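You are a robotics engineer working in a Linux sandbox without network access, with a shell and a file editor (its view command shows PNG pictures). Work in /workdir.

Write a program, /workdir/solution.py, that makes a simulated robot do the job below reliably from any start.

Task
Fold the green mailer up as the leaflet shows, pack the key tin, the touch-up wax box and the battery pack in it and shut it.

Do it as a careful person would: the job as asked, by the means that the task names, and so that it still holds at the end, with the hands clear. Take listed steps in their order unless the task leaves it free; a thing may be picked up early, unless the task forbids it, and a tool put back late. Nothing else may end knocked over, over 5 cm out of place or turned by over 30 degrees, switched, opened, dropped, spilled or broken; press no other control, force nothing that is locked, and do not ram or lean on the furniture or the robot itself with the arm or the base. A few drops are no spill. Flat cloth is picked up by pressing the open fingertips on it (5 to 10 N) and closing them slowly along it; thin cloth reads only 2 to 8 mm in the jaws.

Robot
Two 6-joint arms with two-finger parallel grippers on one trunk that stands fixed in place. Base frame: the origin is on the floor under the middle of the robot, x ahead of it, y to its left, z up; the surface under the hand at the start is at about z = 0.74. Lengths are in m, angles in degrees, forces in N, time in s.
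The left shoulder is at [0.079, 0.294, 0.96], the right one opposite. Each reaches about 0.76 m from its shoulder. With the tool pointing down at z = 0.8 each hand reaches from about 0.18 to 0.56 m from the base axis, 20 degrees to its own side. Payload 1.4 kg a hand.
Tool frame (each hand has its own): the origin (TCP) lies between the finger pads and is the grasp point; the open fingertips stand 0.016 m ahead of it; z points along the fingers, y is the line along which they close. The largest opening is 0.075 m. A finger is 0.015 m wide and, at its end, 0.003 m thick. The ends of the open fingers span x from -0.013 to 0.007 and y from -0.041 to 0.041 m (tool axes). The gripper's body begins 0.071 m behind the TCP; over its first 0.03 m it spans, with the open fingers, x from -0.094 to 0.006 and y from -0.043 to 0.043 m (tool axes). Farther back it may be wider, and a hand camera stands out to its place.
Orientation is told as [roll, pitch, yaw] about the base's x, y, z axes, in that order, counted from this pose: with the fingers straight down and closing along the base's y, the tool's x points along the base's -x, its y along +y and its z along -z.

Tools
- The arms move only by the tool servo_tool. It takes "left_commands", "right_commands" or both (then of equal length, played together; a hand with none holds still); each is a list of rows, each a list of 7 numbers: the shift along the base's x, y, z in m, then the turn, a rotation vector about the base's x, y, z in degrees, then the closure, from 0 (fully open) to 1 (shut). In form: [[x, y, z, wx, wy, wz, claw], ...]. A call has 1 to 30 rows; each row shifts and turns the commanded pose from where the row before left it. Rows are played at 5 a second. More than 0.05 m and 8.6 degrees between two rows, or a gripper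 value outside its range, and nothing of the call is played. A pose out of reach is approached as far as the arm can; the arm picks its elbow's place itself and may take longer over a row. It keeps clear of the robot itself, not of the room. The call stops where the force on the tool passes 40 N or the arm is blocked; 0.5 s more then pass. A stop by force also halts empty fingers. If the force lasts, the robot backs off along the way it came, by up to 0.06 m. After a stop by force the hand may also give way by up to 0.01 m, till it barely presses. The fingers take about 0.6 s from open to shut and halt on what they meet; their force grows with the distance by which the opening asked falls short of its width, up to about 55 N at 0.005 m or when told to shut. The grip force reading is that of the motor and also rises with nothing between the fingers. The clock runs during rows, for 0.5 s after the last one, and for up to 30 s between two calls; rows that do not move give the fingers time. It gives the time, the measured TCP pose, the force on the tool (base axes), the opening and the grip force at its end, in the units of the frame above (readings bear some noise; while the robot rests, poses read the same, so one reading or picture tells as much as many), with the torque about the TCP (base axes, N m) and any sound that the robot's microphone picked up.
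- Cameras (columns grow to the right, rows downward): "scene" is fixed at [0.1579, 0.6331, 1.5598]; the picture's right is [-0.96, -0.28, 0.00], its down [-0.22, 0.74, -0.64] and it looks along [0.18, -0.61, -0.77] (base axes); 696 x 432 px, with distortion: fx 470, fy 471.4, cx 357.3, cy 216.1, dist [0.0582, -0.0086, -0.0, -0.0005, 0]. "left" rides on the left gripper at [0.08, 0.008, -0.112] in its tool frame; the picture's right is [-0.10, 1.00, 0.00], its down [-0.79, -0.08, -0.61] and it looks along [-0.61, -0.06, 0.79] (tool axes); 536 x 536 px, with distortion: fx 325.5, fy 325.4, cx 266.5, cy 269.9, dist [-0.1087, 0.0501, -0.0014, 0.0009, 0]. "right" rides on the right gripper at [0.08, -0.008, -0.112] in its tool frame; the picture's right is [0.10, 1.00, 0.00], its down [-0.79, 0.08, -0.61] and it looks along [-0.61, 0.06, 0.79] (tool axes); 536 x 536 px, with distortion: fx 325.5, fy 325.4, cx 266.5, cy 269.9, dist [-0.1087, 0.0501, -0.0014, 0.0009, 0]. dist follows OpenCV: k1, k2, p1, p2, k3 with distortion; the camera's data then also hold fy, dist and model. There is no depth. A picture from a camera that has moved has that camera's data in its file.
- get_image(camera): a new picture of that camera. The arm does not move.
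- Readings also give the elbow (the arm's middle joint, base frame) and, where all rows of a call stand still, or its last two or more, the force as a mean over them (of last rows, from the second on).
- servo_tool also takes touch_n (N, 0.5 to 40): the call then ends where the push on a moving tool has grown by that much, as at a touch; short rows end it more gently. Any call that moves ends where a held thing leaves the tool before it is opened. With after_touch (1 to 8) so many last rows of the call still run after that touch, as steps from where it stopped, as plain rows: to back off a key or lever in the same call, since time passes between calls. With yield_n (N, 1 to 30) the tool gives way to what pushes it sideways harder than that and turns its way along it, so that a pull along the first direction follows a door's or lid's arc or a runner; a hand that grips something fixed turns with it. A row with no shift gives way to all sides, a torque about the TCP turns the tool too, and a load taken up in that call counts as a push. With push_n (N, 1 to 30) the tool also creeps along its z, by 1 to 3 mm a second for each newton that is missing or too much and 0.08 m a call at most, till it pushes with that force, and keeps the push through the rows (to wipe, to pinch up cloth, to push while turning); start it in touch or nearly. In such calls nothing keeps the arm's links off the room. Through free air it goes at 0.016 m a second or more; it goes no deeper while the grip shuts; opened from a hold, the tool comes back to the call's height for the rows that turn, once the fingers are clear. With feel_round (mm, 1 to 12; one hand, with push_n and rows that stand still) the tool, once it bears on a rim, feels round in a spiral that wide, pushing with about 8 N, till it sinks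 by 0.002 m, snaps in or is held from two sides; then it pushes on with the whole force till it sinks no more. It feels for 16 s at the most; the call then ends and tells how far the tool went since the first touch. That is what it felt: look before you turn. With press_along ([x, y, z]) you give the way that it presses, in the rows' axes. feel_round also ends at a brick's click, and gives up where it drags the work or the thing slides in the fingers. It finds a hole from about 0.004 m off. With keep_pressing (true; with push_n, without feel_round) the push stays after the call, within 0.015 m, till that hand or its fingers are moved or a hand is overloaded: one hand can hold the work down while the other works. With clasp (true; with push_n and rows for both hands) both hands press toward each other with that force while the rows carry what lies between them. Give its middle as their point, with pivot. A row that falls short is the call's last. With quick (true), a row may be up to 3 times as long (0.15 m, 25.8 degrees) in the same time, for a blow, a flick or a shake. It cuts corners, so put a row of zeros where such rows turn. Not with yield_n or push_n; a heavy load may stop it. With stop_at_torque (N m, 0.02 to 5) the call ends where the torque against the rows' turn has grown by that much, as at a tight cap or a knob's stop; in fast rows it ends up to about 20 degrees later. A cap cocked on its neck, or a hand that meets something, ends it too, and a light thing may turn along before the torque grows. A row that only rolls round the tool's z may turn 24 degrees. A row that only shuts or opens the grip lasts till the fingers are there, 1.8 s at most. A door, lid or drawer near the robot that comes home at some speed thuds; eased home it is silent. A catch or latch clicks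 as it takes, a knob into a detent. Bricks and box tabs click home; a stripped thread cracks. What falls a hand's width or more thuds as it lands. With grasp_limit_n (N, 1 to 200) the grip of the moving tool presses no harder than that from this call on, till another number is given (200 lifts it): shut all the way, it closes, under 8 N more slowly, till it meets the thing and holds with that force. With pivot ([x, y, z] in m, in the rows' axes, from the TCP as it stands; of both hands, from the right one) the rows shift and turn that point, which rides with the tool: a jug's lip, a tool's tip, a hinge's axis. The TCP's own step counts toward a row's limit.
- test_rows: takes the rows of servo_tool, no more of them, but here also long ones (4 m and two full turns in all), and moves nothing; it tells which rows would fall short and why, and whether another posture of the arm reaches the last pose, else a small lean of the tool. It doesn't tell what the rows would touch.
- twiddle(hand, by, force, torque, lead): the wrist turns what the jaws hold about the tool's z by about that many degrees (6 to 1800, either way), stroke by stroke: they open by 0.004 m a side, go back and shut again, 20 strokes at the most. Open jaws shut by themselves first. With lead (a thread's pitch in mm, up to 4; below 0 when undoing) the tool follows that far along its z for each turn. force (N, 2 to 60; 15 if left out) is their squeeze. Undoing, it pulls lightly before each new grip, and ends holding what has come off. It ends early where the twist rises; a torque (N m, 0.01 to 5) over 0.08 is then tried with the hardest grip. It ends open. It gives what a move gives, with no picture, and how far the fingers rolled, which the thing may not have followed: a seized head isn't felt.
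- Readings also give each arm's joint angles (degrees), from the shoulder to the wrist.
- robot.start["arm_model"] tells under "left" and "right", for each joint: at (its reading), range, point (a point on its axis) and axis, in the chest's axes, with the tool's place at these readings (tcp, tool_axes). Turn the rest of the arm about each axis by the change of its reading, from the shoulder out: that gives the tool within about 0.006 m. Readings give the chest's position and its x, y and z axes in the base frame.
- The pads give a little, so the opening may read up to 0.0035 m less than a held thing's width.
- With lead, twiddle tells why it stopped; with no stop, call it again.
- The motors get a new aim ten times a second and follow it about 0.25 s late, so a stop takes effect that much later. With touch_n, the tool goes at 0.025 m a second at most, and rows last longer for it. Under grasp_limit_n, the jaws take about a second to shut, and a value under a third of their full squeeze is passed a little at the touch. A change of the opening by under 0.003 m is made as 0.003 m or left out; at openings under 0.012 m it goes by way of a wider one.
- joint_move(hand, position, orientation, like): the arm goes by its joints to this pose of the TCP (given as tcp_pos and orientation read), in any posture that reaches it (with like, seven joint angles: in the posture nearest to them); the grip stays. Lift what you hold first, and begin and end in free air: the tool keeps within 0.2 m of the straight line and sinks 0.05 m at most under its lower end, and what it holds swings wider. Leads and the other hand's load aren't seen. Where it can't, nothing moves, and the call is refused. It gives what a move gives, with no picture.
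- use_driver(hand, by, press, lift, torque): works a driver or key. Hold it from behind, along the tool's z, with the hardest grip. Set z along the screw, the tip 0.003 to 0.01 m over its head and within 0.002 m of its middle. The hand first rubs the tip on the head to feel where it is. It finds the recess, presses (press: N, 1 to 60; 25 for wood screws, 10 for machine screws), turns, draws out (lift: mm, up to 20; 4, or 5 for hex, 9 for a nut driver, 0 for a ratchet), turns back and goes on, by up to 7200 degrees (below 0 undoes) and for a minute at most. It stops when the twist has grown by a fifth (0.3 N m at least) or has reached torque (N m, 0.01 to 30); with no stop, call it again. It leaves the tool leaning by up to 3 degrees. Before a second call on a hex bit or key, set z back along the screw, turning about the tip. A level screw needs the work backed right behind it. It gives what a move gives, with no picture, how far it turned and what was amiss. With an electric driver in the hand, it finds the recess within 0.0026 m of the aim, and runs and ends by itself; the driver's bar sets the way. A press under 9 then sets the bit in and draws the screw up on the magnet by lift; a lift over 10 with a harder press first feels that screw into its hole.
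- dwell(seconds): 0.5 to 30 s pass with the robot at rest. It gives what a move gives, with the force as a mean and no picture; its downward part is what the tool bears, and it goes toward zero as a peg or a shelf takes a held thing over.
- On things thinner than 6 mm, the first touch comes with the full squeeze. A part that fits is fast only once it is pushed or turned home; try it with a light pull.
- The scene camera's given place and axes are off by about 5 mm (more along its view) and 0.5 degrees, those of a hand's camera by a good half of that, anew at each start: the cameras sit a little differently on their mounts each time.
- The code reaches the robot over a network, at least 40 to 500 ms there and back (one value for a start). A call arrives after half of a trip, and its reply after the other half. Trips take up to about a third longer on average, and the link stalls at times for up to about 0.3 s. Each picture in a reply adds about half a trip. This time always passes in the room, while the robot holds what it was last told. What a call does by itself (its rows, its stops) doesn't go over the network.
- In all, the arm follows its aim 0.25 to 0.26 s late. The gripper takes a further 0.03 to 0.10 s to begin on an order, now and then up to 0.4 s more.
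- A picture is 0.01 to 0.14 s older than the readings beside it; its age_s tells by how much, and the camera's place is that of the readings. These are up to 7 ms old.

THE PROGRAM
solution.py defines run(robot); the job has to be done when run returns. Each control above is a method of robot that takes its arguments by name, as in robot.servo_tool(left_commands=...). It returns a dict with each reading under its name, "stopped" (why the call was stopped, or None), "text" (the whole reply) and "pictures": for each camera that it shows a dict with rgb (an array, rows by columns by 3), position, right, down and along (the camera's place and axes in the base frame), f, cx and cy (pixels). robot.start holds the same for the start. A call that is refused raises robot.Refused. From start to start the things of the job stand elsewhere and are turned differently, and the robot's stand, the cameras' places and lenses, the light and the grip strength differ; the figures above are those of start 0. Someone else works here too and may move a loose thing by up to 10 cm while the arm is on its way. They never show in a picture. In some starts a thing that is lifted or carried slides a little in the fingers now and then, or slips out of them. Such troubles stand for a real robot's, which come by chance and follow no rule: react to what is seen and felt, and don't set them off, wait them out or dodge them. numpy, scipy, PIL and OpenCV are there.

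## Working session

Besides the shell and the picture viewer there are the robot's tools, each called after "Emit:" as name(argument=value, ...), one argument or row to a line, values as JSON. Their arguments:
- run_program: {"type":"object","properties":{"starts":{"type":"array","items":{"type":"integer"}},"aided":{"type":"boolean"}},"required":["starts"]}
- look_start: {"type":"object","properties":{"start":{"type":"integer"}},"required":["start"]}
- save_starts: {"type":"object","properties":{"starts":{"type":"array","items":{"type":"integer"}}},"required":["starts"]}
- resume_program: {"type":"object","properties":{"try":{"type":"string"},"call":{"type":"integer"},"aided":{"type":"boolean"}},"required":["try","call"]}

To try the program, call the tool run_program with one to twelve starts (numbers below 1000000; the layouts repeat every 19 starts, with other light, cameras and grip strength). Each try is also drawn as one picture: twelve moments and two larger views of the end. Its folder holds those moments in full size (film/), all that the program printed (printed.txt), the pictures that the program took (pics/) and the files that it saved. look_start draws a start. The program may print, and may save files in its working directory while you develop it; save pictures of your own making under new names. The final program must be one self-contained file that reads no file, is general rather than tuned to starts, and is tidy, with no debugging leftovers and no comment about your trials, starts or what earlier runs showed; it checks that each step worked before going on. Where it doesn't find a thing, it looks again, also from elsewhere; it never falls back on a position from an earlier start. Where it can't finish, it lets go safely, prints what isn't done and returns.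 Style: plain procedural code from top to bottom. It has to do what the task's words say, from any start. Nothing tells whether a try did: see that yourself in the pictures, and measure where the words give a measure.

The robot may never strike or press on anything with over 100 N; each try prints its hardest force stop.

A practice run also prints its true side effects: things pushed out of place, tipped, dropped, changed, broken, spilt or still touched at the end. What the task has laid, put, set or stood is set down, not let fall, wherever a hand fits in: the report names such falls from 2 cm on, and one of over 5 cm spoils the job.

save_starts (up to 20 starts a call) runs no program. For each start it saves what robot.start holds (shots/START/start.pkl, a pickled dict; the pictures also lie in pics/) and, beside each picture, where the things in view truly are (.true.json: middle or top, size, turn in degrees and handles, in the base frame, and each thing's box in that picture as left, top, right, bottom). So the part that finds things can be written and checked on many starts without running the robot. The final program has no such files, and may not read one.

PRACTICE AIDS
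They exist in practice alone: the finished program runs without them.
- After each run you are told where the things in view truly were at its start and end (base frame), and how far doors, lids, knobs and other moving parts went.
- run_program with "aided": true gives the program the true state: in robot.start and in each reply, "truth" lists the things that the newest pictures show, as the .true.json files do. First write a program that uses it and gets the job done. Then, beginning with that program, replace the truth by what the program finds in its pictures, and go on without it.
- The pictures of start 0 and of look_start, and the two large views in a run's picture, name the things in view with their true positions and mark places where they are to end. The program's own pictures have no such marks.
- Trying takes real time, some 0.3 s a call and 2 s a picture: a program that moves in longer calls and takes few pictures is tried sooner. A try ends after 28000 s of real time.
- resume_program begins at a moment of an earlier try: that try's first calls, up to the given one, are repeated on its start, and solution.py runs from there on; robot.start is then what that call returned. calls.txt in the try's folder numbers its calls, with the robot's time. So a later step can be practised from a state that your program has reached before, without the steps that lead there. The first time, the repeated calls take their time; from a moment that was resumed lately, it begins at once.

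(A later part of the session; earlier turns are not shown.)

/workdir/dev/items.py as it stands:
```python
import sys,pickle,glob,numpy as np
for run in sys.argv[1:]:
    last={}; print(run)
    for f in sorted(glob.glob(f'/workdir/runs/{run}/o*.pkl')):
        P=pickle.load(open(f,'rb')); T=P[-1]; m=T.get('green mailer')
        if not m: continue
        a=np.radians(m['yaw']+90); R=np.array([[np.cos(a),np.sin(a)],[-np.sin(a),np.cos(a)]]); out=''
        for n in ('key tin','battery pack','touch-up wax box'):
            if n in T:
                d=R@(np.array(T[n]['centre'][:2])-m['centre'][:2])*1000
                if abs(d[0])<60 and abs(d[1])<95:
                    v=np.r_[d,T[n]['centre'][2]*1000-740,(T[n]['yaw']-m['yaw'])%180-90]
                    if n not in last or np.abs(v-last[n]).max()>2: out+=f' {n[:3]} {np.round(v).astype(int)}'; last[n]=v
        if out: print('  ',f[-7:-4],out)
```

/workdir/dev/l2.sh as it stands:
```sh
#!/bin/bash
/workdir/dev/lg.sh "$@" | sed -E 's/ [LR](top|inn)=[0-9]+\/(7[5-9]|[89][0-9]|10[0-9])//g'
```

```bash
cd /workdir/src; cat g_pack.py h_close.py z_run.py
```

```text
# ---------------------------------------------------------------- moving and packing the things

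GRIP_HEIGHT = 6.5
PACKING_LEANS = (27, 18, 35)
ALL_LEANS = PACKING_LEANS + (8, 45, -4, -16, -26)


def list_things():
    """Each thing with its size, its colour, and its place across the box with the hand's roll there."""
    return [SimpleNamespace(name=name, size=size, ways_to_lie=[size], colour=colour, slot=slot, roll=roll, place=None)
            for name, size, colour, slot, roll in (("key tin", (70, 42, 16), "red", 47, 8),
                                                   ("touch-up wax box", (85, 32, 16), "red", -46, -8),
                                                   ("battery pack", (52, 30, 18), "yellow", -2, 0))]


def footprint(size, places):
    return placed(block(*(np.linspace(-0.5, 0.5, 4) * length for length in size[:2]), (0,)), np.atleast_2d(places))


def grip_pose(place, size, lean):
    R = rz(place[2]) @ ry(-lean) @ DOWN
    return vec(*place[:2], TABLE + max(GRIP_HEIGHT, size[2] - 14)) - R @ TIP, R


def room_for(h, place, size, lean):
    p, R = grip_pose(place, size, lean)
    return min(ease(h, (p, R)), ease(h, (p + 80 * UP, R)), clearances(h, [(p, R, OPENING)])[0] - 8)


def best_grip(h, place, size, leans):
    """The room that the best grip on a thing leaves the hand, with that grip's way round and lean."""
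    grips = [(room_for(h, place + [0, 0, half_turn], size, lean), half_turn, lean) for half_turn in (0, 180) for lean in leans]
    return max(grips, key=lambda grip: min(grip[0], 9) + grip[0] / 50 - abs(grip[2] - 27) / 10)


def hand_for(thing):
    return "left" if thing.place[1] > np.clip(S.x[1], -20, 20) else "right"


def look_closely(h, thing):
    """Corrects a thing's place from the hand over it. Tells how far it lay from where it was taken to be."""
    before = thing.place
    if not spot_thing(take(h), thing, before, 130, 0.45):
        raise Trouble("the %s is not where it was" % thing.name)
    thing.place[2] = before[2] + (thing.place[2] - before[2] + 90) % 180 - 90
    return np.linalg.norm(thing.place - before)


def pull_closer(h, thing):
    """Draws a thing that can't be gripped where it lies toward an easier place, under the shut fingers."""
    way = vec(S.x[0] + 120, S.x[1] + 260 * SIDE[h], 0) - vec(*thing.place[:2], 0)
    way = unit(way + [-1, 0, 0]) * 65
    R = rz(np.arctan2(thing.place[1] - 300 * SIDE[h], thing.place[0] - 60) / RAD) @ ry(-10) @ DOWN
    top = lambda: vec(*thing.place[:2], TABLE + thing.size[2] + 1)
    R = leaned(h, (top() - R @ TIP, R))[1]
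    swing(h, (top() - R @ [0, 0, 120], R), OPENING)
    look_closely(h, thing)
    origin, axes = mailer_frame()
    glide(h, [(top() + 15 * UP - R @ [0, 0, 35], R, 0)] + [
        pushing(h, in_mailer_frame(top() + k * way), axes.T @ R, (pull * unit(way) - force * UP) @ axes)
        for k, pull, force in ((0, 0, 0), (0, 0, 5), (0, 0, 10), (0.1, 3, 10), (1, 3, 10))], 10)
    say(h)
    back_out(h)
    thing.place = thing.place + 0.8 * way
    set_gap(h, OPENING)
    look_closely(h, thing)


def pick(h, thing, leans):
    """Takes a thing across its width and lifts it clear of the others. Gives the hand's lean."""
    for _ in range(6):
        room, half_turn, lean = best_grip(h, thing.place, thing.size, leans)
        if room < 3:
            pull_closer(h, thing)
            continue
        thing.place[2] += half_turn
        p, R = grip_pose(thing.place, thing.size, lean)
        swing(h, (p + 80 * UP, R), OPENING)
        if look_closely(h, thing) < 12:
            break
    else:
        raise Trouble("the %s can't be gripped where it lies" % thing.name)
    p, R = grip_pose(thing.place, thing.size, lean)
    glide(h, [(p + 30 * UP, R, min(thing.size[1] + 30, OPENING)), (p, R)], 15)
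    set_gap(h, 0, grasp_limit_n=25)
    say(h)
    S.carried = thing
    carry(h, line(h, [(p + 40 * UP, R)], 15))
    return lean


def carry(h, rows):
    """Moves with a thing in the jaws, and checks that it is still there."""
    thing, done = S.carried, play({h: rows})
    if abs(S.reply[h + "_finger_gap"] * 1000 + 1 - thing.size[1]) > 5:
        length, width, height = thing.ways_to_lie[0]
        thing.ways_to_lie[1:] = (length, height, width), (width, height, length)
        S.carried = None
        raise Trouble("the %s is not held" % thing.name)
    if not done:
        raise Trouble("the hand was stopped with the %s" % thing.name)


def release(h):
    set_gap(h, S.carried.size[1] + 8)
    S.carried = None


def in_the_way(size, places, route, margin=0):
    """Which places of a thing the blank touches on its route, or the hands at their work on it."""
    points = footprint(vec(*size) + 2 * margin, places)
    hit = np.zeros(points.shape[:2], bool)
    for start, end in zip(route, route[1:]):
        for place in np.linspace(start, end, 8):
            x, y, _ = np.moveaxis((points - [*place[:2], 0]) @ rz(place[2]), -1, 0)
            lid = end is not route[-1] or np.array_equal(place, start)
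            hit |= (np.abs(y) < np.interp(x, (-137, -136, -76, -75, 75, 76, 235, 236, 305, 306),
                                          (-1, 164, 164, 244, 244, 164, 156, 100, 100, -1))) & (lid | (x < 165))
    for place, width in zip(route[1:], (38, 48)):
        x, y, _ = np.moveaxis(points - [*place[:2], 0], -1, 0)
        hit |= (np.abs(x - 12) < width) & (np.abs(y) < 305)
    return hit.any(1)


def free_place(h, thing, lean, route):
    """The nearest place on the table at which a thing is out of the way and easy to take again."""
    places = block(np.arange(260, 591 - thing.size[0] / 2, 8.0), route[-1][1] + SIDE[h] * np.arange(180, 400, 8.0), (0,))
    margin = table_margin(footprint(thing.size, places)).min(1)
    cost = np.linalg.norm(places[:, :2] - thing.place[:2], axis=1) + 6 * np.maximum(35 - margin, 0)
    cost += 2000 * in_the_way(thing.size, places, route, 6)
    for other in S.things:
        if other is not thing:
            apart = np.abs(footprint(other.size, other.place)[0, :, None, :2] - places[:, :2]) - vec(*thing.size[:2]) / 2
            cost += 40 * np.maximum(-(apart - [14, 30]).max(2).min(0), 0)
    for i in np.argsort(cost):
        if margin[i] > 12 and min(room_for(h, places[i], thing.size, a) for a in (lean, 27)) > 6:
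            return places[i]
    raise Trouble("there is no room for the %s" % thing.name)


def set_aside(thing, route):
    h = hand_for(thing)
    lean = pick(h, thing, ALL_LEANS)
    place = free_place(h, thing, lean, route)
    p, R = grip_pose(place, thing.size, lean)
    carry(h, arc(h, [(p + 40 * UP, R)]))
    carry(h, line(h, [(p + z * UP, R) for z in (25, 12, 6, 2, -2)]))
    release(h)
    thing.place = place
    glide(h, [(p + 25 * UP, R), (p + 80 * UP, R, OPENING)], 20)
    look_closely(h, thing)


def is_packed(thing):
    x, y, _ = in_mailer_frame(vec(*thing.place[:2], TABLE))
    return abs(x) < 50 and abs(y) < 80


def pack(thing):
    h = hand_for(thing)
    swing(OTHER[h], far_pose(OTHER[h]))
    if best_grip(h, thing.place, thing.size, PACKING_LEANS)[0] < 5:
        set_aside(thing, [S.x[PLACE]])
    lean = pick(h, thing, PACKING_LEANS)
    R = rx(thing.roll) @ ry(-max(lean, 26)) @ DOWN
    point = vec(4, thing.slot, CARD + max(GRIP_HEIGHT, thing.size[2] - 14) + thing.size[1] / 2 * abs(np.sin(thing.roll * RAD)))
    p, axes = true_pose(h)
    out = max(265 - abs(in_mailer_frame(p)[1]), 0)
    carry(h, line(h, [(p + mailer_frame()[1] @ spot(h, 0, out, 0), axes)]))
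    carry(h, arc(h, [at(spot(h, -15, 250, 55), R)]))
    carry(h, line(h, [at(spot(h, -20, 170, 98), R)]))
    confirm(h)
    carry(h, line(h, [at(vec(-20, thing.slot, 98), R)]))
    look(h)
    carry(h, line(h, [at(point + vec(-8, 0, 62), R), at(point + 12 * UP, R)], 20))
    carry(h, line(h, [at(point - 2 * UP, R)], 5))
    say(h)
    release(h)
    slide(h, [point + 25 * UP, vec(-20, thing.slot * 0.8, 95)], R, step=25)
    origin, axes = mailer_frame()
    thing.place = vec(*(origin + axes @ point)[:2], S.x[2])
    set_gap(h, OPENING)
    spot_thing(take(h), thing, thing.place, 60, 0.45)
    slide(h, [spot(h, -25, 200, 115)], R)


# ---------------------------------------------------------------- shutting

def sideways(h, away=0.0):
    """Tool axes for the jaws to go round the standing lid from the side. Farther off, the tool turns a little
    to spare the wrist."""
    return sided(h, rz(2 + away / 9)) @ across(h, 0, 65 - away / 12)


def lid_grip(h, away=0.0):
    return at(on_panel("lid", spot(h, 176, 68, 0)) - away * sideways(h)[:, 2], sideways(h, away))


def hold_lid(h):
    """Pinches the lid across the flat wing."""
    swing(h, lid_grip(h, 100), 40)
    confirm(h)
    glide(h, [lid_grip(h, 85), lid_grip(h)], 20)
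    set_gap(h, 0, grasp_limit_n=200)
    may_have_moved(4, 1.5)
    say(h); peek(h)


def release_lid(h):
    p, R = true_pose(h)
    glide(h, [(p, R), (p, R, 40), (p - 70 * R[:, 2], R)], 20)


def bend(h, panel, hinge, out, length, reach, most):
    """Pushes a wing or the flap forward round its crease with one finger. Past square, the other finger
    closes in behind the lid."""
    R, start = sideways(h), np.clip(angle(panel) - 20, 0, 72)

    def pose(a, away=0.0, share=1.0):
        angles, gap = {panel: a}, 58 if a < 98 else reach * np.sin(a * RAD) + 8
        point, behind = (on_panel(panel, hinge + reach * out - d * UP, angles)
                         for d in (away + 2 + 3 * np.cos(a * RAD / 2) ** 2, 99))
        force = unit(point - behind) * share * crease_moment(a) * length / 190 / reach
        return (*pushing(h, point, R, force, pad(-SIDE[h], gap)), gap)

    p, axes, _ = pose(start, 19, 0)
    swing(h, (p - 70 * axes[:, 2], mailer_frame()[1] @ sideways(h, 110)), 58)
    confirm(h)
    glide(h, [pose(start, 19, 0)], 20)
    glide(h, [pose(a) for a in np.arange(most, start, -9)[::-1]], 12)
    say(h); peek(h)
    if most < 120:
        glide(h, [pose(a, 3, 0) for a in (80, 65, 50, 35)], 15)


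def fold_flap(h, most):
    """Folds the flap only so far that its spring will press it against the front wall, which keeps the lid shut."""
    hold_lid(OTHER[h])
    bend(h, "flap", spot(h, 236.3, 20, 0), vec(1, 0, 0), 165, 42, most)
    expect("flap", 58, 8)
    back_out(h, 80)
    release_lid(OTHER[h])


def fold_wing(h):
    """Pinches a wing flat against the lid, so that it will spring back to a little past square."""
    hinge, out = spot(h, 166, 87.2, 0), spot(h, 0, 1, 0)
    bend(h, h + " wing", hinge, out, 105, 36, 135)
    glide(h, [(*at(on_panel("lid", hinge - 26 * out + (gap / 2 - 6) * UP), sideways(h)), gap) for gap in (38, 30, 22, 14)], 12)
    set_gap(h, 0, grasp_limit_n=200)
    say(h); peek(h)
    expect(h + " wing", 100, 5)
    may_have_moved(4, 1.5)


def release_wing(h):
    """Opens the jaws round the lid and the wing, which springs back, and draws the hand off."""
    p, R = true_pose(h)
    forward = mailer_frame()[1] @ vec(-1, 0, 0)
    glide(h, [(p, R)] + [(p + forward * (gap / 2 - 6), R, gap) for gap in (14, 34, 54, 72)]
          + [(p + mailer_frame()[1] @ spot(h, -30, 110, 20), R)], 20)


def fold_wings():
    """One hand holds the lid while the other folds its wing, and then by that wing's pinch."""
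    h = "right" if angle("right wing") > angle("left wing") + 20 else "left"
    hold_lid(OTHER[h])
    fold_wing(h)
    release_lid(OTHER[h])
    fold_wing(OTHER[h])
    for h in HANDS:
        release_wing(h)
    may_have_moved(6, 3)


def lid_force(point, moment, toward_hinge=0.0):
    """The force at a point of the lid that turns it down with this moment."""
    lever = (point - on_panel("lid", vec(122.1, 0, 0))) * [1, 0, 1]
    return ry(-90) @ unit(lever) * moment / np.linalg.norm(lever) - unit(lever) * toward_hinge


def ridge_pose(h, slope, flap, toward_hinge, away=0.0):
    """The hand's pose astride the flap's crease, with one fingertip on the lid and one on the flap. A push
    toward the lid's hinge keeps the fingers from sliding off. On a steep lid the jaws stand askew, which spares the wrist."""
    angles = {"lid": slope, "flap": flap}
    ridge, behind, before = (on_panel(name, vec(236.3 + d, 0, -HALF_CARD), angles) for name, d in (("lid", 0), ("lid", -49), ("flap", 37)))
    span = behind - before
    back = np.arctan2(span[2], span[0]) / RAD
    z = across(h, max(back, np.interp(slope, (0, 20), (-12, -26))), np.interp(slope, (35, 60), (54, 45)))[:, 2]
    span[1] = -span @ z / z[1]
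    gap, y = min(np.linalg.norm(span), OPENING), SIDE[h] * unit(span)
    middle = ridge + (behind - ridge) * gap / np.linalg.norm(span) - unit(span) * gap / 2
    force = lid_force(middle, 0.92 * crease_moment(slope, S.lid_rest), toward_hinge)
    pose = pushing(h, middle + away * ry(-back) @ UP, np.c_[np.cross(y, z), y, z], force, vec(6, 0, 16))
    return (*pose, gap - 2 * (gap < 70))


def follow_lid(h):
    """Pushes the lid on with the finger that lies on it, while the other one rises over the front wall."""
    def pose(slope, back, gap, moment):
        point = on_panel("lid", vec(187, 0, -HALF_CARD), {"lid": slope})
        return (*pushing(h, point, across(h, back, 45), lid_force(point, moment), vec(6, SIDE[h] * gap / 2, 16)), gap)

    for row in ((70, 12, 56, 400), (78, 2, 64, 520), (85, -4, 75, 640)):
        push(h, [pose(*row)], 5)
        say(h); peek(OTHER[h])
    ease_off(h, 10 * UP, 70 * UP)


def behind_box(h, x, y):
    return at(spot(h, x, y, 55), sided(h, rz(2) @ rx(-66) @ DOWN), vec(6, 0, 16))


def tuck_flap():
    """Squeezes the flap toward the lid, and lowers the two till the flap's end is behind the front wall.
    With a lid that already leans far forward this would push the box away, so the other hand then backs it."""
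    h = "left" if S.x[2] > 0 else "right"
    o, S.lid_rest = OTHER[h], np.clip(angle("lid"), 0, 48)
    backed = S.lid_rest > 18

    def lower(*stages):
        for slope, flap, force in stages:
            paths = {h: line(h, [ridge_pose(h, max(slope, S.lid_rest), flap, force)], 5)}
            if backed:
                paths[o] = line(o, [behind_box(o, 63 - 1.6 * force, 15)], 6)
            move(paths)
            say(h); peek(o)

    if backed:
        swing(o, behind_box(o, 82, 140), 0)
        glide(o, [behind_box(o, 82, 15), behind_box(o, 62, 15)], 20)
    else:
        swing(o, rest_pose(o, 85), OPENING)
    p, R, _ = ridge_pose(h, S.lid_rest, 60, 0, 32)
    swing(h, (p - 60 * R[:, 2], ry(-8) @ R), OPENING)
    confirm(h)
    glide(h, [ridge_pose(h, S.lid_rest, 60, 0, away) for away in (32, 10)], 15)
    lower((4, 62, 2.7), (9, 70, 4), (13, 80, 5.8), (16, 90, 7.5), (19, 102, 9.6), (22, 112, 10.3), (33, 112, 6.6), (43, 112, 4.2))
    expect("lid", max(45, S.lid_rest), 8)
    expect("flap", 108, 10)
    if not backed:
        may_have_moved(8, 3)
        confirm(o)
        if angle("flap") < 103:
            raise Trouble("the flap is not bent far enough")
    lower((52, 112, 2.9), (60, 112, 1.9), (68, 112, 1.7))
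    follow_lid(h)
    expect("lid", 86, 8)
    expect("flap", 92, 5)
    may_have_moved(10, 3)
    if backed:
        ease_off(o, vec(15, 0, 0), spot(o, 15, 60, 60))


def press_lid(h):
    def pose(slope, moment):
        point = on_panel("lid", vec(212, 0, -5), {"lid": slope})
        return pushing(h, point, across(h, 8, 25), lid_force(point, moment))

    start = min(angle("lid"), 88)
    p, R = pose(start, 0)
    swing(OTHER[h], far_pose(OTHER[h]))
    swing(h, (p + 50 * UP, R), 0)
    confirm(h)
    glide(h, [(p + 8 * UP, R)], 20)
    push(h, [pose(slope, 950) for slope in np.linspace(start, 91, 4)] + [pose(91, 1400)], 5)
    say(h); peek(h)
    S.pressed_home = tip_place(h)[2] < 66
    ease_off(h, 10 * UP, 70 * UP)
    expect("lid", 90, 2)
    expect("flap", 90, 2)
    may_have_moved(4, 2)


# ---------------------------------------------------------------- the job

def withdraw():
    """Sets down what is carried, and takes both hands off the mailer."""
    for h in HANDS:
        S.aim[h] = read_pose(S.reply, h)
        p, R = S.aim[h]
        if S.carried and S.gap[h] == 0 and S.reply[h + "_finger_gap"] > 0.01:
            play({h: steps((p, R, 0), (vec(*p[:2], TABLE + 20), R, 0), 10)}, touch_n=8)
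            release(h)
            p, R = S.aim[h]
        if p[2] < TABLE + 200:
            gap = max(S.gap[h], S.reply[h + "_finger_gap"] * 1000 + 18)
            away = 50 * UP - 50 * R[:, 2] if R[2, 2] < -0.6 else -90 * R[:, 2]
            play({h: [(p, R, gap)] * 3 + steps((p, R, gap), (p + away, R, gap), 20)})
    S.carried = None


def attempt(aim, step):
    """Does a step, and takes the hands off if it runs into trouble. Tells whether it ran through."""
    try:
        step()
        return True
    except (Trouble, S.robot.Refused) as trouble:
        print("%s: %s" % (aim, trouble))
        withdraw()
        may_have_moved(8, 3)
        return False


def achieve(aim, is_done, step, check, tries=3):
    """Does a step and checks it, till its aim is reached. The step is told how often it has been tried."""
    for count in range(tries):
        if not is_done():
            attempt(aim, lambda: step(count))
            if not attempt(aim, check):
                check()
    if not is_done():
        raise Trouble(aim)
    stage(aim)


def make_room(goal):
    """Sets aside the things that lie in the way, and squares the blank up on the table."""
    squared = vec(np.clip(S.x[0], 310, goal[0]), goal[1], 0)

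    def route():
        return S.x[PLACE], S.x[PLACE] if near(squared, 26, 10) else squared, goal

    def blocking():
        return [thing for thing in S.things if in_the_way(thing.size, thing.place, route())]

    def step(count):
        if not blocking():
            slide_blank(squared)
            survey()
        for thing in blocking():
            set_aside(thing, route())

    def check():
        find_things(S.things)
        track(S.views[:1], 0.45)

    achieve("making room for the blank", lambda: near(squared, 26, 10) and not blocking(), step, check, 9)


def square_box(goal, shift=16, yaw=6):
    achieve("squaring the box up", lambda: near(goal, shift, yaw), lambda count: shift_box(goal), survey)


def fold_walls(goal):
    def bend_up(h):
        achieve("bending the %s side's end up" % h, lambda: angle(h + " inner") > 18, lambda count: raise_handle(h),
                lambda: survey(h + " inner"), 4)

    def raise_back(count):
        bend_up("left")
        fold_back("left", goal, 159 + min(2 * count, 4))

    bend_up("right")
    achieve("raising the back wall", lambda: angle("back") > 64, raise_back, lambda: survey("back", "front", "left inner"), 4)
    for force in (29, 34, 38):
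        if angle("front") < 78:
            attempt("raising the front wall", lambda: fold_front("left", force))
            survey("front")
    achieve("raising the front wall", lambda: angle("front") > 68, lambda count: fold_front("left", 34), lambda: survey("front"), 2)


def turn_ears_in(h, goal, most, enough):
    square_box(goal)
    hold(OTHER[h], spot(h, 0, -40, 0), upright(OTHER[h], 27, 10))
    fold_ears(h, most, enough)
    back_out(OTHER[h])


def check_side(h):
    """Looks at a side wall after a try to lock it. One that has sprung open may have any shape."""
    survey(h + " outer")
    if not is_locked(h):
        for name, value, spread in (("top", 25, 10), ("inner", 65, 15), ("front ear", 72, 10), ("back ear", 72, 10)):
            expect(h + " " + name, value, spread)
        may_have_bent(0 if is_locked(OTHER[h]) else 9, "front", "back")
        survey(h + " outer")


def fold_sides(goal):
    ears = {h: (h + " front ear", h + " back ear") for h in HANDS}
    for h in ("right", "left"):
        achieve("folding the %s ears in" % h, lambda: min(map(angle, ears[h])) >= 60,
                lambda count: turn_ears_in(h, goal, 142 + 4 * count, 60), lambda: survey(*ears[h]))
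    for h in ("right", "left"):
        def roll(count):
            """Once the end walls are upright, the side wall jams under an ear that stands out."""
            most, enough = (158, 78) if is_locked(OTHER[h]) else (146, 60)
            if angle(h + " outer") < 25 and min(map(angle, ears[h])) < enough:
                turn_ears_in(h, goal, most, enough)
                survey(*ears[h])
            square_box(goal)
            roll_side(h)

        achieve("locking the %s side" % h, lambda: is_locked(h), roll, lambda: check_side(h))


def pack_things():
    for thing in S.things:
        achieve("packing the " + thing.name, lambda: is_packed(thing), lambda count: pack(thing),
                lambda: is_packed(thing) or find_things([thing]), 4)
    survey()


def shut_box():
    def squared(step):
        def do(count):
            if angle("lid") < 18:
                square_box(vec(378, 8, 0), 15, 5)
            step(count)
        return do

    wings = "left wing", "right wing"
    achieve("folding the flap", lambda: angle("flap") > 45, squared(lambda count: fold_flap("left", 96 + 6 * count)),
            lambda: survey("flap"))
    achieve("folding the wings", lambda: min(map(angle, wings)) > 84, squared(lambda count: fold_wings()), lambda: survey(*wings))
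    achieve("tucking the flap in", lambda: angle("lid") > 62, squared(lambda count: tuck_flap()), lambda: survey("lid", "flap"), 4)
    achieve("pressing the lid shut", lambda: S.pressed_home and angle("lid") > 76, lambda count: press_lid("left"), lambda: survey("lid"))


def run(robot):
    begin(robot)
    S.things = list_things()
    try:
        first_shots = [make_shot(robot.start, name) for name in robot.start["pictures"]]
        find_mailer(vec(370, 0, 0), vec(230, 260, 180))
        for h in HANDS:
            learn_arm(h)
        find_things(S.things)
        find_table(S.views + first_shots)
        goal = vec(max(np.clip(S.x[0] - 15, 390, 405), S.table.near + 130), np.clip(S.x[1], 20, 50), 0)
        make_room(goal)
        fold_walls(goal)
        fold_sides(goal)
        pack_things()
        shut_box()
        print("The mailer is folded, packed and shut.")
    except (Trouble, robot.Refused) as trouble:
        print("Not done: %s, and what comes after it." % trouble)
        withdraw()
```

```bash
cd /workdir; cat src/x_dev.py; cat dev/lg.sh; dev/l2.sh 073_start149 "DONE|Trouble|not |aside|wax|:" 120 200 | cut -c1-220 | grep -n -i -E "DONE|wax|not" | head -80
```

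```text
# ---------------------------------------------------------------- development only
import pickle, os
np.set_printoptions(precision=2,suppress=True,linewidth=190)
TN={'front wall':'front','back wall':'back','lid':'lid','tuck flap':'flap'}
for a in HANDS:
    for k,v in {'front ear':'front ear','back ear':'back ear','outer wall':'outer','wall top':'top','inner wall':'inner','lid wing':'wing'}.items(): TN[a+' '+k]=a+' '+v
def short(n): return n if ' ' not in n else n[0].upper()+''.join(w[0] for w in n.split()[1:]) if 'ear' in n else n[0].upper()+n.split()[1][:3]
def overlay(shot,scale=1):
    im=(255*(np.clip(shot.rgb,0,255)/255)**.75*(.6+.4*shot.clear[...,None])).astype(np.uint8)
    im=cv2.resize(im,None,fx=scale,fy=scale)
    px,ac,pan,J=visible_edges(shot,S.x,np.ones(len(NAMES),bool))
    if len(px):
        ok=edge_profile(shot,px,ac,1)[0].max(1)>.45
        for p,o in zip(px,ok): cv2.circle(im,tuple(np.rint((p+.5)*scale-.5).astype(int)),1,(255,255,0) if o else (255,0,0),-1)
    return im if shot.name=='scene' else im[::-1,::-1][int(100*scale):]
def save(n): pickle.dump({k:v for k,v in S.__dict__.items() if k not in('robot','views')},open(n+'.pkl','wb'))
def load(robot,f):
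    S.__dict__.update(pickle.load(open('/workdir/runs/'+f+'.pkl','rb'))); S.robot=robot; S.reply=robot.start
    for h in HANDS:
        if not getattr(DEV,'dry',0) and np.linalg.norm(read_pose(S.reply,h)[0]-S.aim[h][0])>6: S.aim[h]=read_pose(S.reply,h)
    if len(S.x)==61: S.x=np.insert(S.x,3,0); S.cov=np.insert(np.insert(S.cov,3,0,0),3,0,1)
    S.clicks=0; S.pressed_home=False; S.__dict__.setdefault('carried',None)
    if 'gap' not in S.__dict__: S.gap={h:75*(1-S.grip[h]) for h in HANDS}
DEV=SimpleNamespace(log=[],n=0,truth={},quiet=False,pics=True,cheat=False,last={})
_make,_track,_play=make_shot,track,play
def make_shot(reply,name):
    DEV.truth={t['name']:t for t in reply.get('truth',[])}; DEV.reply=reply
    shot=_make(reply,name); shot.truth=DEV.truth; return shot
def track(shots,enough):
    unsure=[n for n in NAMES[1:] if S.cov[ANGLE[n],ANGLE[n]]>15**2]
    x0=S.x.copy(); c0=S.cov.copy(); h=shots[0].name
    tip=lambda: tip_place(h) if h in HANDS else S.x[:3].copy()
    a=tip(); q=_track(shots,enough); DEV.n+=1; truth={}
    for shot in shots: truth.update(shot.truth)
    T={TN[n[13:]]:t['now'] for n,t in truth.items() if n[13:] in TN and 'now' in t}; m=truth.get('green mailer')
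    txt=' '.join(f"{short(n)}={angle(n):.0f}"+(f"/{T[n]:.0f}" if n in T and abs(T[n]-angle(n))>1.5 else '') for n in NAMES[1:] if n in T and (abs(T[n]-x0[ANGLE[n]])>3.5 or abs(angle(n)-x0[ANGLE[n]])>3.5 or n in(unsure or{})) or n not in T and n in (unsure or {}))
    if not DEV.quiet: print(f" #{DEV.n} {''.join(s.name[0] for s in shots)} t{S.reply['time']:.0f} {S.found.sum():.0f}/{S.shown.sum():.0f}{'' if q else ' FAIL'} d{np.round(tip()-a).astype(int)} box{np.round(S.x[:3]).astype(int)}"+(f" T[{m['centre'][0]*1000:.0f} {m['centre'][1]*1000:.0f} {m['yaw']+90:.0f}]"+(f" tilt{m['tilt']}" if m['tilt'] else '') if m else ''),txt)
    if DEV.cheat:
        for n,v in T.items(): expect(n,v,1.5)
    if DEV.pics:
        cv2.imwrite(f'o{DEV.n:03d}.jpg',np.hstack([cv2.resize(im,(im.shape[1]*432//im.shape[0],432)) for im in map(overlay,shots)])[...,::-1])
        pickle.dump((x0,c0,dict(S.seen_at),{k:v for k,v in S.reply.items() if k!='pictures'},[(s.name,s.lens,s.q,s.gap) for s in shots],unsure,truth),open(f'o{DEV.n:03d}.pkl','wb'))
    return q
def play(paths,**o):
    ok=_play(paths,**o); r=S.reply
    if ok and DEV.pics: DEV.log.append((dict(S.aim),{k:v for k,v in r.items() if k not in('pictures','truth','text')})); pickle.dump(DEV.log,open('log.pkl','wb'))
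    extra={k:v for k,v in r.items() if k not in S.robot.start and k not in('truth',) and 'allow a turn' not in k and 'mean force' not in k and 'so far' not in k and 'stopped in' not in k}
    if not ok or extra: print(' !!',r['time'],str(r['stopped'])[:70],str(extra)[:160])
    return ok
def say(h,tip=TIP,tag=''):
    p,R=S.aim[h]; q=arm_angles(h,p,R)[0]; p,R=arm_pose(h,q+joint_error(h,q)); o,A=mailer_frame()
    print(f"  {tag} {h[0]} t{S.reply['time']:.0f} aim{np.round(A.T@(p+R@tip-o),1)} at{np.round(tip_place(h,tip),1)} F{np.round(A.T@S.reply[h+'_contact_force'],0)} gap{S.reply[h+'_finger_gap']*1000:.1f}")
def peek(*cams,tag=''):
    T={}
    for c in cams: T.update({t['name']:t for t in S.robot.get_image(camera=c).get('truth',[])})
    m=T.get('green mailer',{})
    if DEV.cheat and tag=='set':
        for n,t in T.items():
            if n[13:] in TN and 'now' in t: expect(TN[n[13:]],t['now'],1.5)
    now={short(TN[n[13:]]):t['now'] for n,t in sorted(T.items()) if n[13:] in TN and 'now' in t}
    if m: now.update(x=m['centre'][0]*1000,y=m['centre'][1]*1000,yaw=m['yaw']+90,tilt=m['tilt'])
    new={k:v for k,v in now.items() if abs(v-DEV.last.get(k,0))>1.5}; DEV.last.update(new)
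    print('  TRUE',tag,' '.join(f"{k}={v:.0f}" for k,v in new.items()))
_save=save
def save(n): _save(n); print('SAVED',n,S.calls)
class Counted:
    def __init__(s,r): s.r=r; s.start=r.start; s.Refused=r.Refused
    def __getattr__(s,k):
        def f(**a): S.calls+=1; return getattr(s.r,k)(**a)
        return f
_begin,_load=begin,load
def begin(robot): _begin(robot); S.robot=Counted(robot); S.calls=0
def load(robot,f,calls=None):
    _load(robot,f); S.robot=Counted(robot)
    if calls: S.calls=calls

import builtins
def print(*a,**k):
    if getattr(DEV,'dry',0) or not DEV.pics or not os.path.isdir('/workdir/src') and 0: return builtins.print(*a,**k)
    with open('log.txt','a') as f: builtins.print(*a,**k,file=f)
def stage(aim):
    print('== DONE',aim,'t',S.reply['time'],'call',S.calls); _save('c%d'%S.calls) if DEV.pics else 0
def note(thing,fits):
    t=DEV.truth.get(thing.name); p=max(fits,key=lambda f:f[1])
    if p[1]>.45 and p[3] is thing: print('   ',thing.name[:3],np.round(p[0]).astype(int),' '.join(f'{f[1]:.2f}' for f in fits),*([np.round([t['centre'][0]*1000,t['centre'][1]*1000,t['yaw']]).astype(int)] if t else []))
#!/bin/bash
# lg.sh RUN_START from-pattern lines
f=/workdir/runs/$1/log.txt
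sed -n "/$2/,\$p" $f | head -${3:-40} | sed 's/\.0*\([] ]\)/\1/g; s/\([0-9]\)\.[0-9]\([] ]\)/\1\2/g; s/  */ /g; s/\[ /[/g; s/ gap0.0//; s/hand out of reach, approached as far as the arm can/OOR/' | cut -c1-${4:-170}
```

```bash
cd /workdir; for r in runs/073_*; do echo "== $r: $(tail -1 $r/printed.txt | cut -c1-150)"; grep -v -E "^(==|\s|[0-9])" $r/printed.txt | cut -c1-150 | head -12; done
```

```text
== runs/073_start116: 
== runs/073_start118: 
== runs/073_start121: 
== runs/073_start124: 
== runs/073_start132: 
== runs/073_start133: 
== runs/073_start136: 
== runs/073_start138: 
== runs/073_start142: 
== runs/073_start146: 
== runs/073_start147: 
== runs/073_start149: 
```

```bash
cd /workdir; for r in runs/073_*; do echo "== $r: $(tail -1 $r/log.txt | cut -c1-150)"; grep -E "^[a-zA-Z]" $r/log.txt | grep -v "The mailer is folded" | cut -c1-150 | head -12; done; python3 dev/items.py $(cd runs; ls -d 073_*) 2>&1 | cut -c1-200
```

```text
== runs/073_start116: The mailer is folded, packed and shut.
making room for the blank: the touch-up wax box is not held
== runs/073_start118: The mailer is folded, packed and shut.
making room for the blank: the key tin is not held
making room for the blank: the battery pack can't be gripped where it lies
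making room for the blank: the battery pack can't be gripped where it lies
making room for the blank: the battery pack can't be gripped where it lies
making room for the blank: the battery pack is not where it was
== runs/073_start121: The mailer is folded, packed and shut.
== runs/073_start124: The mailer is folded, packed and shut.
making room for the blank: the key tin is not held
== runs/073_start132: The mailer is folded, packed and shut.
== runs/073_start133: The mailer is folded, packed and shut.
squaring the box up: a hand was stopped on its way
== runs/073_start136: The mailer is folded, packed and shut.
packing the battery pack: the battery pack is not held
== runs/073_start138: The mailer is folded, packed and shut.
== runs/073_start142: The mailer is folded, packed and shut.
== runs/073_start146: Not done: raising the front wall, and what comes after it.
Not done: raising the front wall, and what comes after it.
== runs/073_start147: The mailer is folded, packed and shut.
== runs/073_start149: The mailer is folded, packed and shut.
packing the touch-up wax box: the touch-up wax box is not where it was
packing the touch-up wax box: the touch-up wax box is not where it was
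073_start116
   055  key [-18  44  97   0]
   056  key [ 6 48 11  1]
   057  tou [-17 -48  95   1]
   058  tou [  8 -50  11   1]
   059  bat [-18  -3  97   2]
   060  bat [ 9 -5 12  1]
   074  key [ 4 50 11  1]
073_start118
   061  key [-21  43  99  -1]
   062  key [ 5 44 11  0]
   063  tou [-20 -47  99   1]
   064  tou [  6 -50  11   1]
   065  bat [-17  -2  94   2]
   066  bat [ 7 -4 12  1]
   068  bat [ 9 -5 12  0]
   073  key [ 3 43 11  1]
   075  bat [ 7 -5 12  2] tou [  3 -50  11   0]
   080  tou [  3 -52  11   0]
073_start121
   054  key [-20  47  98   0]
   055  key [ 3 50 11  0]
   056  tou [-20 -43  97   1]
   057  tou [  6 -47  11   1]
   058  bat [-18  -1  98   1]
   059  bat [ 9 -3 12  1]
   061  key [ 5 51 11  1] bat [11 -3 12  1]
   063  key [ 7 51 11 -1]
   068  key [ 4 50 11  0]
   070  bat [13 -6 12 -3] tou [  7 -51  11  -4]
   072  key [ 7 51 11 -1]
   073  bat [11 -5 12 -4] tou [  3 -52  11  -4]
   077  key [ 7 47 11 -1]
   079  key [10 35 11 -2]
073_start124
   055  key [-21  46  99   0]
   056  key [ 6 47 11  0]
   057  tou [-20 -44  99   1]
   058  tou [  5 -47  11  -1]
   059  bat [-20   0  96   1]
   060  bat [ 6 -3 12  0]
   065  tou [  3 -47  11   0]
   067  key [ 4 46 11  0]
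   071  tou [  5 -48  11  -1]
   074  key [ 3 51 11 -2]
073_start132
   056  key [-20  49  99  -1]
   057  key [ 6 50 11  0]
   058  tou [-21 -48  96   2]
   059  tou [  5 -49  11   1]
   060  bat [-19  -2  96   0]
   061  bat [ 7 -6 12  0]
   063  bat [ 9 -6 12  0]
   065  tou [  6 -52  11   0]
   069  key [ 3 48 11 -1]
   073  key [ 0 48 11  1]
   078  key [ 1 51 11  0]
073_start133
   056  key [-20  45  97   0]
   057  key [ 5 48 11  0]
   058  tou [-21 -47  93   0]
   059  tou [  5 -49  11   0]
   060  bat [-20  -3  98   1]
   061  bat [ 8 -4 12  0]
   063  key [ 8 47 11 -1]
   068  key [ 6 45 11  0]
   074  tou [  6 -51  11   0]
   075  tou [  6 -55  11   0]
073_start136
   057  key [-19  45  97   0]
   058  key [ 6 47 11  0]
   059  tou [-23 -46  99   1]
   060  tou [  4 -50  11   1]
   061  bat [-20  -1  99  -1]
   062  bat [ 7 -2 12 -2]
   064  key [ 9 45 11 -1]
   066  key [ 6 43 11 -1] tou [  3 -53  11   0]
   067  bat [ 9 -2 12 -4]
   075  tou [  1 -55  11  -1]
   076  key [ 5 46 11 -1]
073_start138
   054  key [-21  45  98   0]
   055  key [ 5 44 11  1]
   056  tou [-21 -44  97   0]
   057  tou [  5 -46  11   0]
   058  bat [-22  -2  96   2]
   059  bat [ 4 -3 12  1]
   061  bat [ 7 -1 12  3] tou [  8 -45  11   1]
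   068  key [ 3 43 11  0] tou [  6 -45  11   0]
   070  bat [ 4 -1 12  3]
   071  key [ 1 45 11  1]
073_start142
   061  key [-19  46  96   0]
   062  key [ 8 50 11  1]
   063  tou [-12 -45  98   1]
   064  tou [  8 -47  11   0]
   065  bat [-14  -2 100   1]
   066  bat [ 8 -2 12  1]
   068  bat [10 -4 12 -1] tou [  8 -49  11  -2]
   070  key [ 6 44 11  3]
   073  key [ 4 44 11  3]
   075  bat [ 8 -6 12  2]
   077  tou [  7 -51  11  -3]
   079  bat [11 -7 12  1]
   080  tou [  8 -54  11  -2]
073_start146
073_start147
   054  key [-20  48  98   0]
   055  key [ 4 48 11  0]
   056  tou [-19 -44  97   0]
   057  tou [  6 -47  11   0]
   058  bat [-19   3  97   0]
   059  bat [ 6  0 12 -1]
   063  key [ 2 45 11  0]
   068  key [ 0 44 11  0]
   070  bat [ 8 -2 12 -2] tou [  5 -48  11  -3]
   073  tou [  5 -53  11  -3]
073_start149
   054  key [-23  42  98  -1]
   055  key [ 4 48 11  0]
   056  bat [-14  -4 100   0]
   057  bat [ 8 -7 12 -1]
   059  key [ 6 46 11  0] bat [12 -8 12  0]
   066  key [ 1 43 11  2]
   068  key [ 1 46 11  4] bat [14 -6 12  3]
   071  key [ 0 51 11  5] bat [12 -2 12  3]
```

```bash
cd /workdir; dev/l2.sh 073_start149 "DONE locking the left" 70 200
```

```text
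== DONE locking the left side t 541 call 331
 key [503 219 0] 0.98 0.74 [514 202 -1]
 l t558 aim[102 197 6] at[100 197 8] F[6 -1 1] gap41.4
 key [509 230 1] 1 0.73 [519 213 -1]
 key [509 228 1] 0.99 0.75 [519 213 -1]
 l t572 aim[108 207 6] at[105 206 10] F[-0 -0 1] gap41.2
 #53 l t577 38/48 d[-1 -2 0] box[408 17 2] T[416 6 1]
 #54 l t579 132/173 d[-1 -1 0] box[409 17 2] T[416 6 1]
 l t583 aim[4 47 10] at[1 46 16] F[-4 2 9] gap41.2
 key [436 66 4] 0.79 0.47 [419 54 1]
== DONE packing the key tin t 588 call 360
 tou [590 -282 83] 0.58 0.99 [586 -296 82]
 tou [590 -282 83] 0.58 0.99 [586 -296 82]
 r t600 aim[97 -263 5] at[124 -270 14] F[4 -4 13]
 tou [551 -249 84] 0.60 0.98 [549 -263 82]
 tou [551 -252 82] 0.57 0.97 [549 -263 82]
 r t612 aim[131 -274 6] at[130 -272 7] F[4 -1 2] gap31.2
packing the touch-up wax box: the touch-up wax box is not where it was
 tou [547 -250 -2] 0.66 0.72 [542 -263 -1]
 tou [421 61 2] 0.89 0.94 [542 -263 -1]
 tou [545 -250 0] 0.58 0.95 [542 -263 -1]
 tou [545 -250 0] 0.58 0.95 [542 -263 -1]
packing the touch-up wax box: the touch-up wax box is not where it was
 tou [547 -249 -1] 0.67 0.71 [542 -263 -1]
 tou [421 61 4] 0.89 0.94 [542 -263 -1]
 tou [545 -251 0] 0.58 0.94 [542 -263 -1]
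 tou [545 -251 1] 0.57 0.94 [542 -263 -1]
== DONE packing the touch-up wax box t 643 call 392
 bat [463 -301 62] 1 [458 -311 -120]
 r t654 aim[41 -320 6] at[42 -324 5] F[1 -1 0] gap29.6
 #55 r t660 62/102 d[-2 2 0] box[411 15 2] T[416 6 1] Rfe=84/90
 #56 r t663 157/184 d[1 -1 0] box[411 15 2] T[416 6 1] Rfe=84/90
 r t666 aim[4 -2 7] at[5 -6 10] F[-1 1 2] gap29.6
 bat [423 11 2] 0.85 [424 -1 -180]
== DONE packing the battery pack t 672 call 411
 #57 lr t676 263/318 d[0 -3 1] box[411 16 2] T[416 6 1] Rfe=85/90
 #58 l t680 53/65 d[3 1 0] box[410 16 2] T[416 6 1]
 l t686 aim[-59 42 43] at[-54 37 40] F[4 -0 2] gap2.8
 #59 lr t691 293/344 d[-10 -2 1] box[386 9 0] T[391 -2 -2] Rfe=85/90
== DONE squaring the box up t 690 call 423
 #60 r t695 88/107 d[0 3 0] box[386 7 0] T[391 -2 -2]
 r t698 aim[63 -68 118] at[65 -71 118] F[-1 -1 3] gap2.2
 TRUE back=89 front=89 Linn=99 Rwin=4 Rtop=81 x=400 y=0 yaw=-4
 #61 l t701 23/30 d[-2 1 -1] box[387 8 -1] T[400 1 -4] Rfe=84/90
 l t707 aim[53 32 157] at[49 22 162] F[2 0 4] gap57.6
 TRUE lid=1 flap=118 x=396
 #62 lrlr t720 477/601 d[-7 -6 1] box[392 11 -2] T[396 1 -4] flap=61 Rfe=84/90
== DONE folding the flap t 720 call 442
== DONE squaring the box up t 720 call 442
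 #63 r t726 96/108 d[-2 2 0] box[392 9 -2] T[396 1 -4]
 r t730 aim[61 -68 118] at[62 -72 118] F[-1 -1 1] gap2.2
 TRUE flap=60 x=403 y=3 yaw=-6
 #64 l t734 80/87 d[-14 -4 0] box[397 17 -5] T[403 4 -6] Rfe=84/90
 l t740 aim[68 57 119] at[64 55 115] F[3 2 -0] gap33.4
 TRUE Lwin=152 Rwin=2
 l t748 aim[60 61 108] at[58 57 106] F[-2 2 2] gap6.4
 TRUE Lwin=172
 #65 r t751 82/109 d[-29 5 0] box[409 3 0] T[411 -3 -1] Lwin=100/172
 r t758 aim[70 -58 120] at[64 -63 117] F[-7 -3 -0] gap33.6
 TRUE Rwin=147
 r t761 aim[60 -61 108] at[59 -63 109 ] F[-1 -4 1] gap4.8
 TRUE Rwin=172
 #66 lrlr t772 529/712 d[-13 -17 1] box[418 19 -3] T[423 6 -4] Lfe=85/90 Lwin=103 Rfe=83/90 Rwin=99
== DONE folding the wings t 772 call 472
 #67 l t779 51/65 d[2 2 0] box[418 19 -3] T[423 6 -4] Lfe=85/90
 l t786 aim[-59 42 43] at[-58 39 41 ] F[4 -1 -0] gap2.8
 #68 lr t791 283/358 d[-4 -3 1] box[381 10 0] T[385 -1 -2] Lfe=85/90 Rfe=84/90
== DONE squaring the box up t 790 call 481
 #69 r t798 104/125 d[3 1 -2] box[380 9 0] T[385 -1 -2] Lfe=85/90
 r t802 aim[46 16 159] at[48 15 162] F[-6 -1 -0] gap75.0
```

```bash
cd /workdir; cat dev/ft.py; cat dev/pc.py; cat dev/ov.py; python3 dev/pc.py 073_start149 610 645
```

```text
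"""replay of the first search for the things"""
import sys; sys.path.insert(0,'/workdir/dev')
from rp import *
import json
def pictures(run):
    run=sorted(glob.glob(f'/workdir/runs/{run}*'))[0]
    pics=sorted((f[:-4] for f in glob.glob(run+'/pics/*.png')),key=lambda s:int(s.split('/')[-1].split('_')[0]))
    calls=[float(l.split()[1]) for l in open(run+'/calls.txt') if 'get_image' in l]
    log=[l[1] for l in pickle.load(open(run+'/log.pkl','rb'))]
    return [(p,t,max((r for r in log if r['time']<=t+.06),key=lambda r:r['time'],default=None)) for p,t in zip(pics[-len(calls):],calls)]
def shot_of(p,reply):
    name=p.split('_')[-1]; d=json.load(open(p+'.json')); d['rgb']=cv2.imread(p+'.png')[...,::-1].copy(); S.reply=reply
    x,c,s=S.x.copy(),S.cov.copy(),dict(S.seen_at); shot=g['_make']({'pictures':{name:d}},name); S.x,S.cov,S.seen_at=x,c,s
    return shot
def truth(n):
    T={}
    for f in glob.glob(f'/workdir/shots/{n%19}/pics/*.true.json'):
        for t in json.load(open(f))['things']: T[t['name']]=t
    return T
def first_views(run):
    shots,*_=restore(run,13); g['_track'](shots,.33)
    P=pictures(run); t=S.reply['time']; P=[p for p in P if p[1]>t+.5]; out=[P[0]]
    for p in P[1:]:
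        if 'scene' in p[0] or p[1]-out[-1][1]>4.5 or len(out)==7: break
        out.append(p)
    return [shot_of(p,r) for p,_,r in out]
L=[]; g['note']=lambda th,fits:L.append(fits)
def test(shots,T,tag):
    s=tag
    for th in S.things:
        L.clear(); c=np.array(T[th.name]['centre'][:2])*1000; ok=[spot_thing(a,th,vec(450,0),480,.3) for a in shots]
        mine=[f for fits in L for f in fits if f[3] is th and f[1]==max(a[1] for a in fits)]
        good=sorted([f for f in mine if np.linalg.norm(f[0][:2]-c)<40],key=lambda f:-f[1]); bad=sorted([f[1] for f in mine if np.linalg.norm(f[0][:2]-c)>=40])[::-1]
        riv=[a[1] for fits in L for a in fits if a[3] is not th and np.linalg.norm(a[0][:2]-c)<40]
        s+=' | '+((f"{good[0][1]:.2f} e{np.linalg.norm(good[0][0][:2]-c):2.0f},{(good[0][0][2]-T[th.name]['yaw']+90)%180-90:3.0f}" if good else 'miss')+''.join(f' r{r:.2f}' for r in riv[:1])+''.join(f' x{b:.2f}' for b in bad[:1] if b>.3)).ljust(25)
    print(s)
if __name__=='__main__':
    for n in sys.argv[1:]:
        run=n if '_' in n else '068_start'+n
        S.things=list_things(); shots=first_views(run); T=truth(int(run.split('start')[1]))
        for k in range(1,len(shots)+1,2):
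            test([SimpleNamespace(**{**vars(s),'clear':s.clear*(s.green<.9)}) for s in shots[max(k-2,0):k]],T,f'{n} {k}')
"""pc.py RUN t0 t1 : picture numbers taken between two robot times"""
import sys,glob
run=sorted(glob.glob(f'/workdir/runs/{sys.argv[1]}*'))[0]
pics=sorted((f.split('/')[-1][:-4] for f in glob.glob(run+'/pics/*.png')),key=lambda s:int(s.split('_')[0]))
calls=[l.split() for l in open(run+'/calls.txt') if 'get_image' in l]
print(' '.join(f'{p}@{c[1]}' for p,c in zip(pics[::-1],calls[::-1]) if float(sys.argv[2])<=float(c[1])<=float(sys.argv[3])))
import sys,cv2,numpy as np,glob
run=sorted(glob.glob(f'/workdir/runs/{sys.argv[1]}*'))[0]; ims=[]
H=int(sys.argv[3]) if len(sys.argv)>3 else 400
for k in sys.argv[2].split(','):
    if k[0]=='p':
        f=sorted(glob.glob(f'{run}/pics/*{int(k[1:]):03d}_*.png'))[0]; im=cv2.imread(f); im=(255*(im/255)**.75).astype(np.uint8)
        if 'scene' not in f: im=im[::-1,::-1][100:].copy()
    elif k[0]=='f': im=cv2.imread(sorted(glob.glob(f'{run}/film/*'))[int(k[1:])])
    else: im=cv2.imread(f'{run}/o{int(k):03d}.jpg')
    im=cv2.resize(im,(int(im.shape[1]*H/im.shape[0]),H),interpolation=cv2.INTER_AREA); cv2.putText(im,k,(4,16),0,.55,(0,255,255),2); ims.append(im)
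C=int(sys.argv[4]) if len(sys.argv)>4 else 3
rows=[np.hstack(ims[i:i+C]) for i in range(0,len(ims),C)]; W=max(r.shape[1] for r in rows)
cv2.imwrite('/workdir/v/a.png',np.vstack([np.pad(r,((0,0),(0,W-r.shape[1]),(0,0))) for r in rows]))
436_right@643.8 435_left@643.6 433_scene@640.3 430_right@635.3 427_right@629.5 426_left@629.2 424_scene@625.9 421_right@621.0
```

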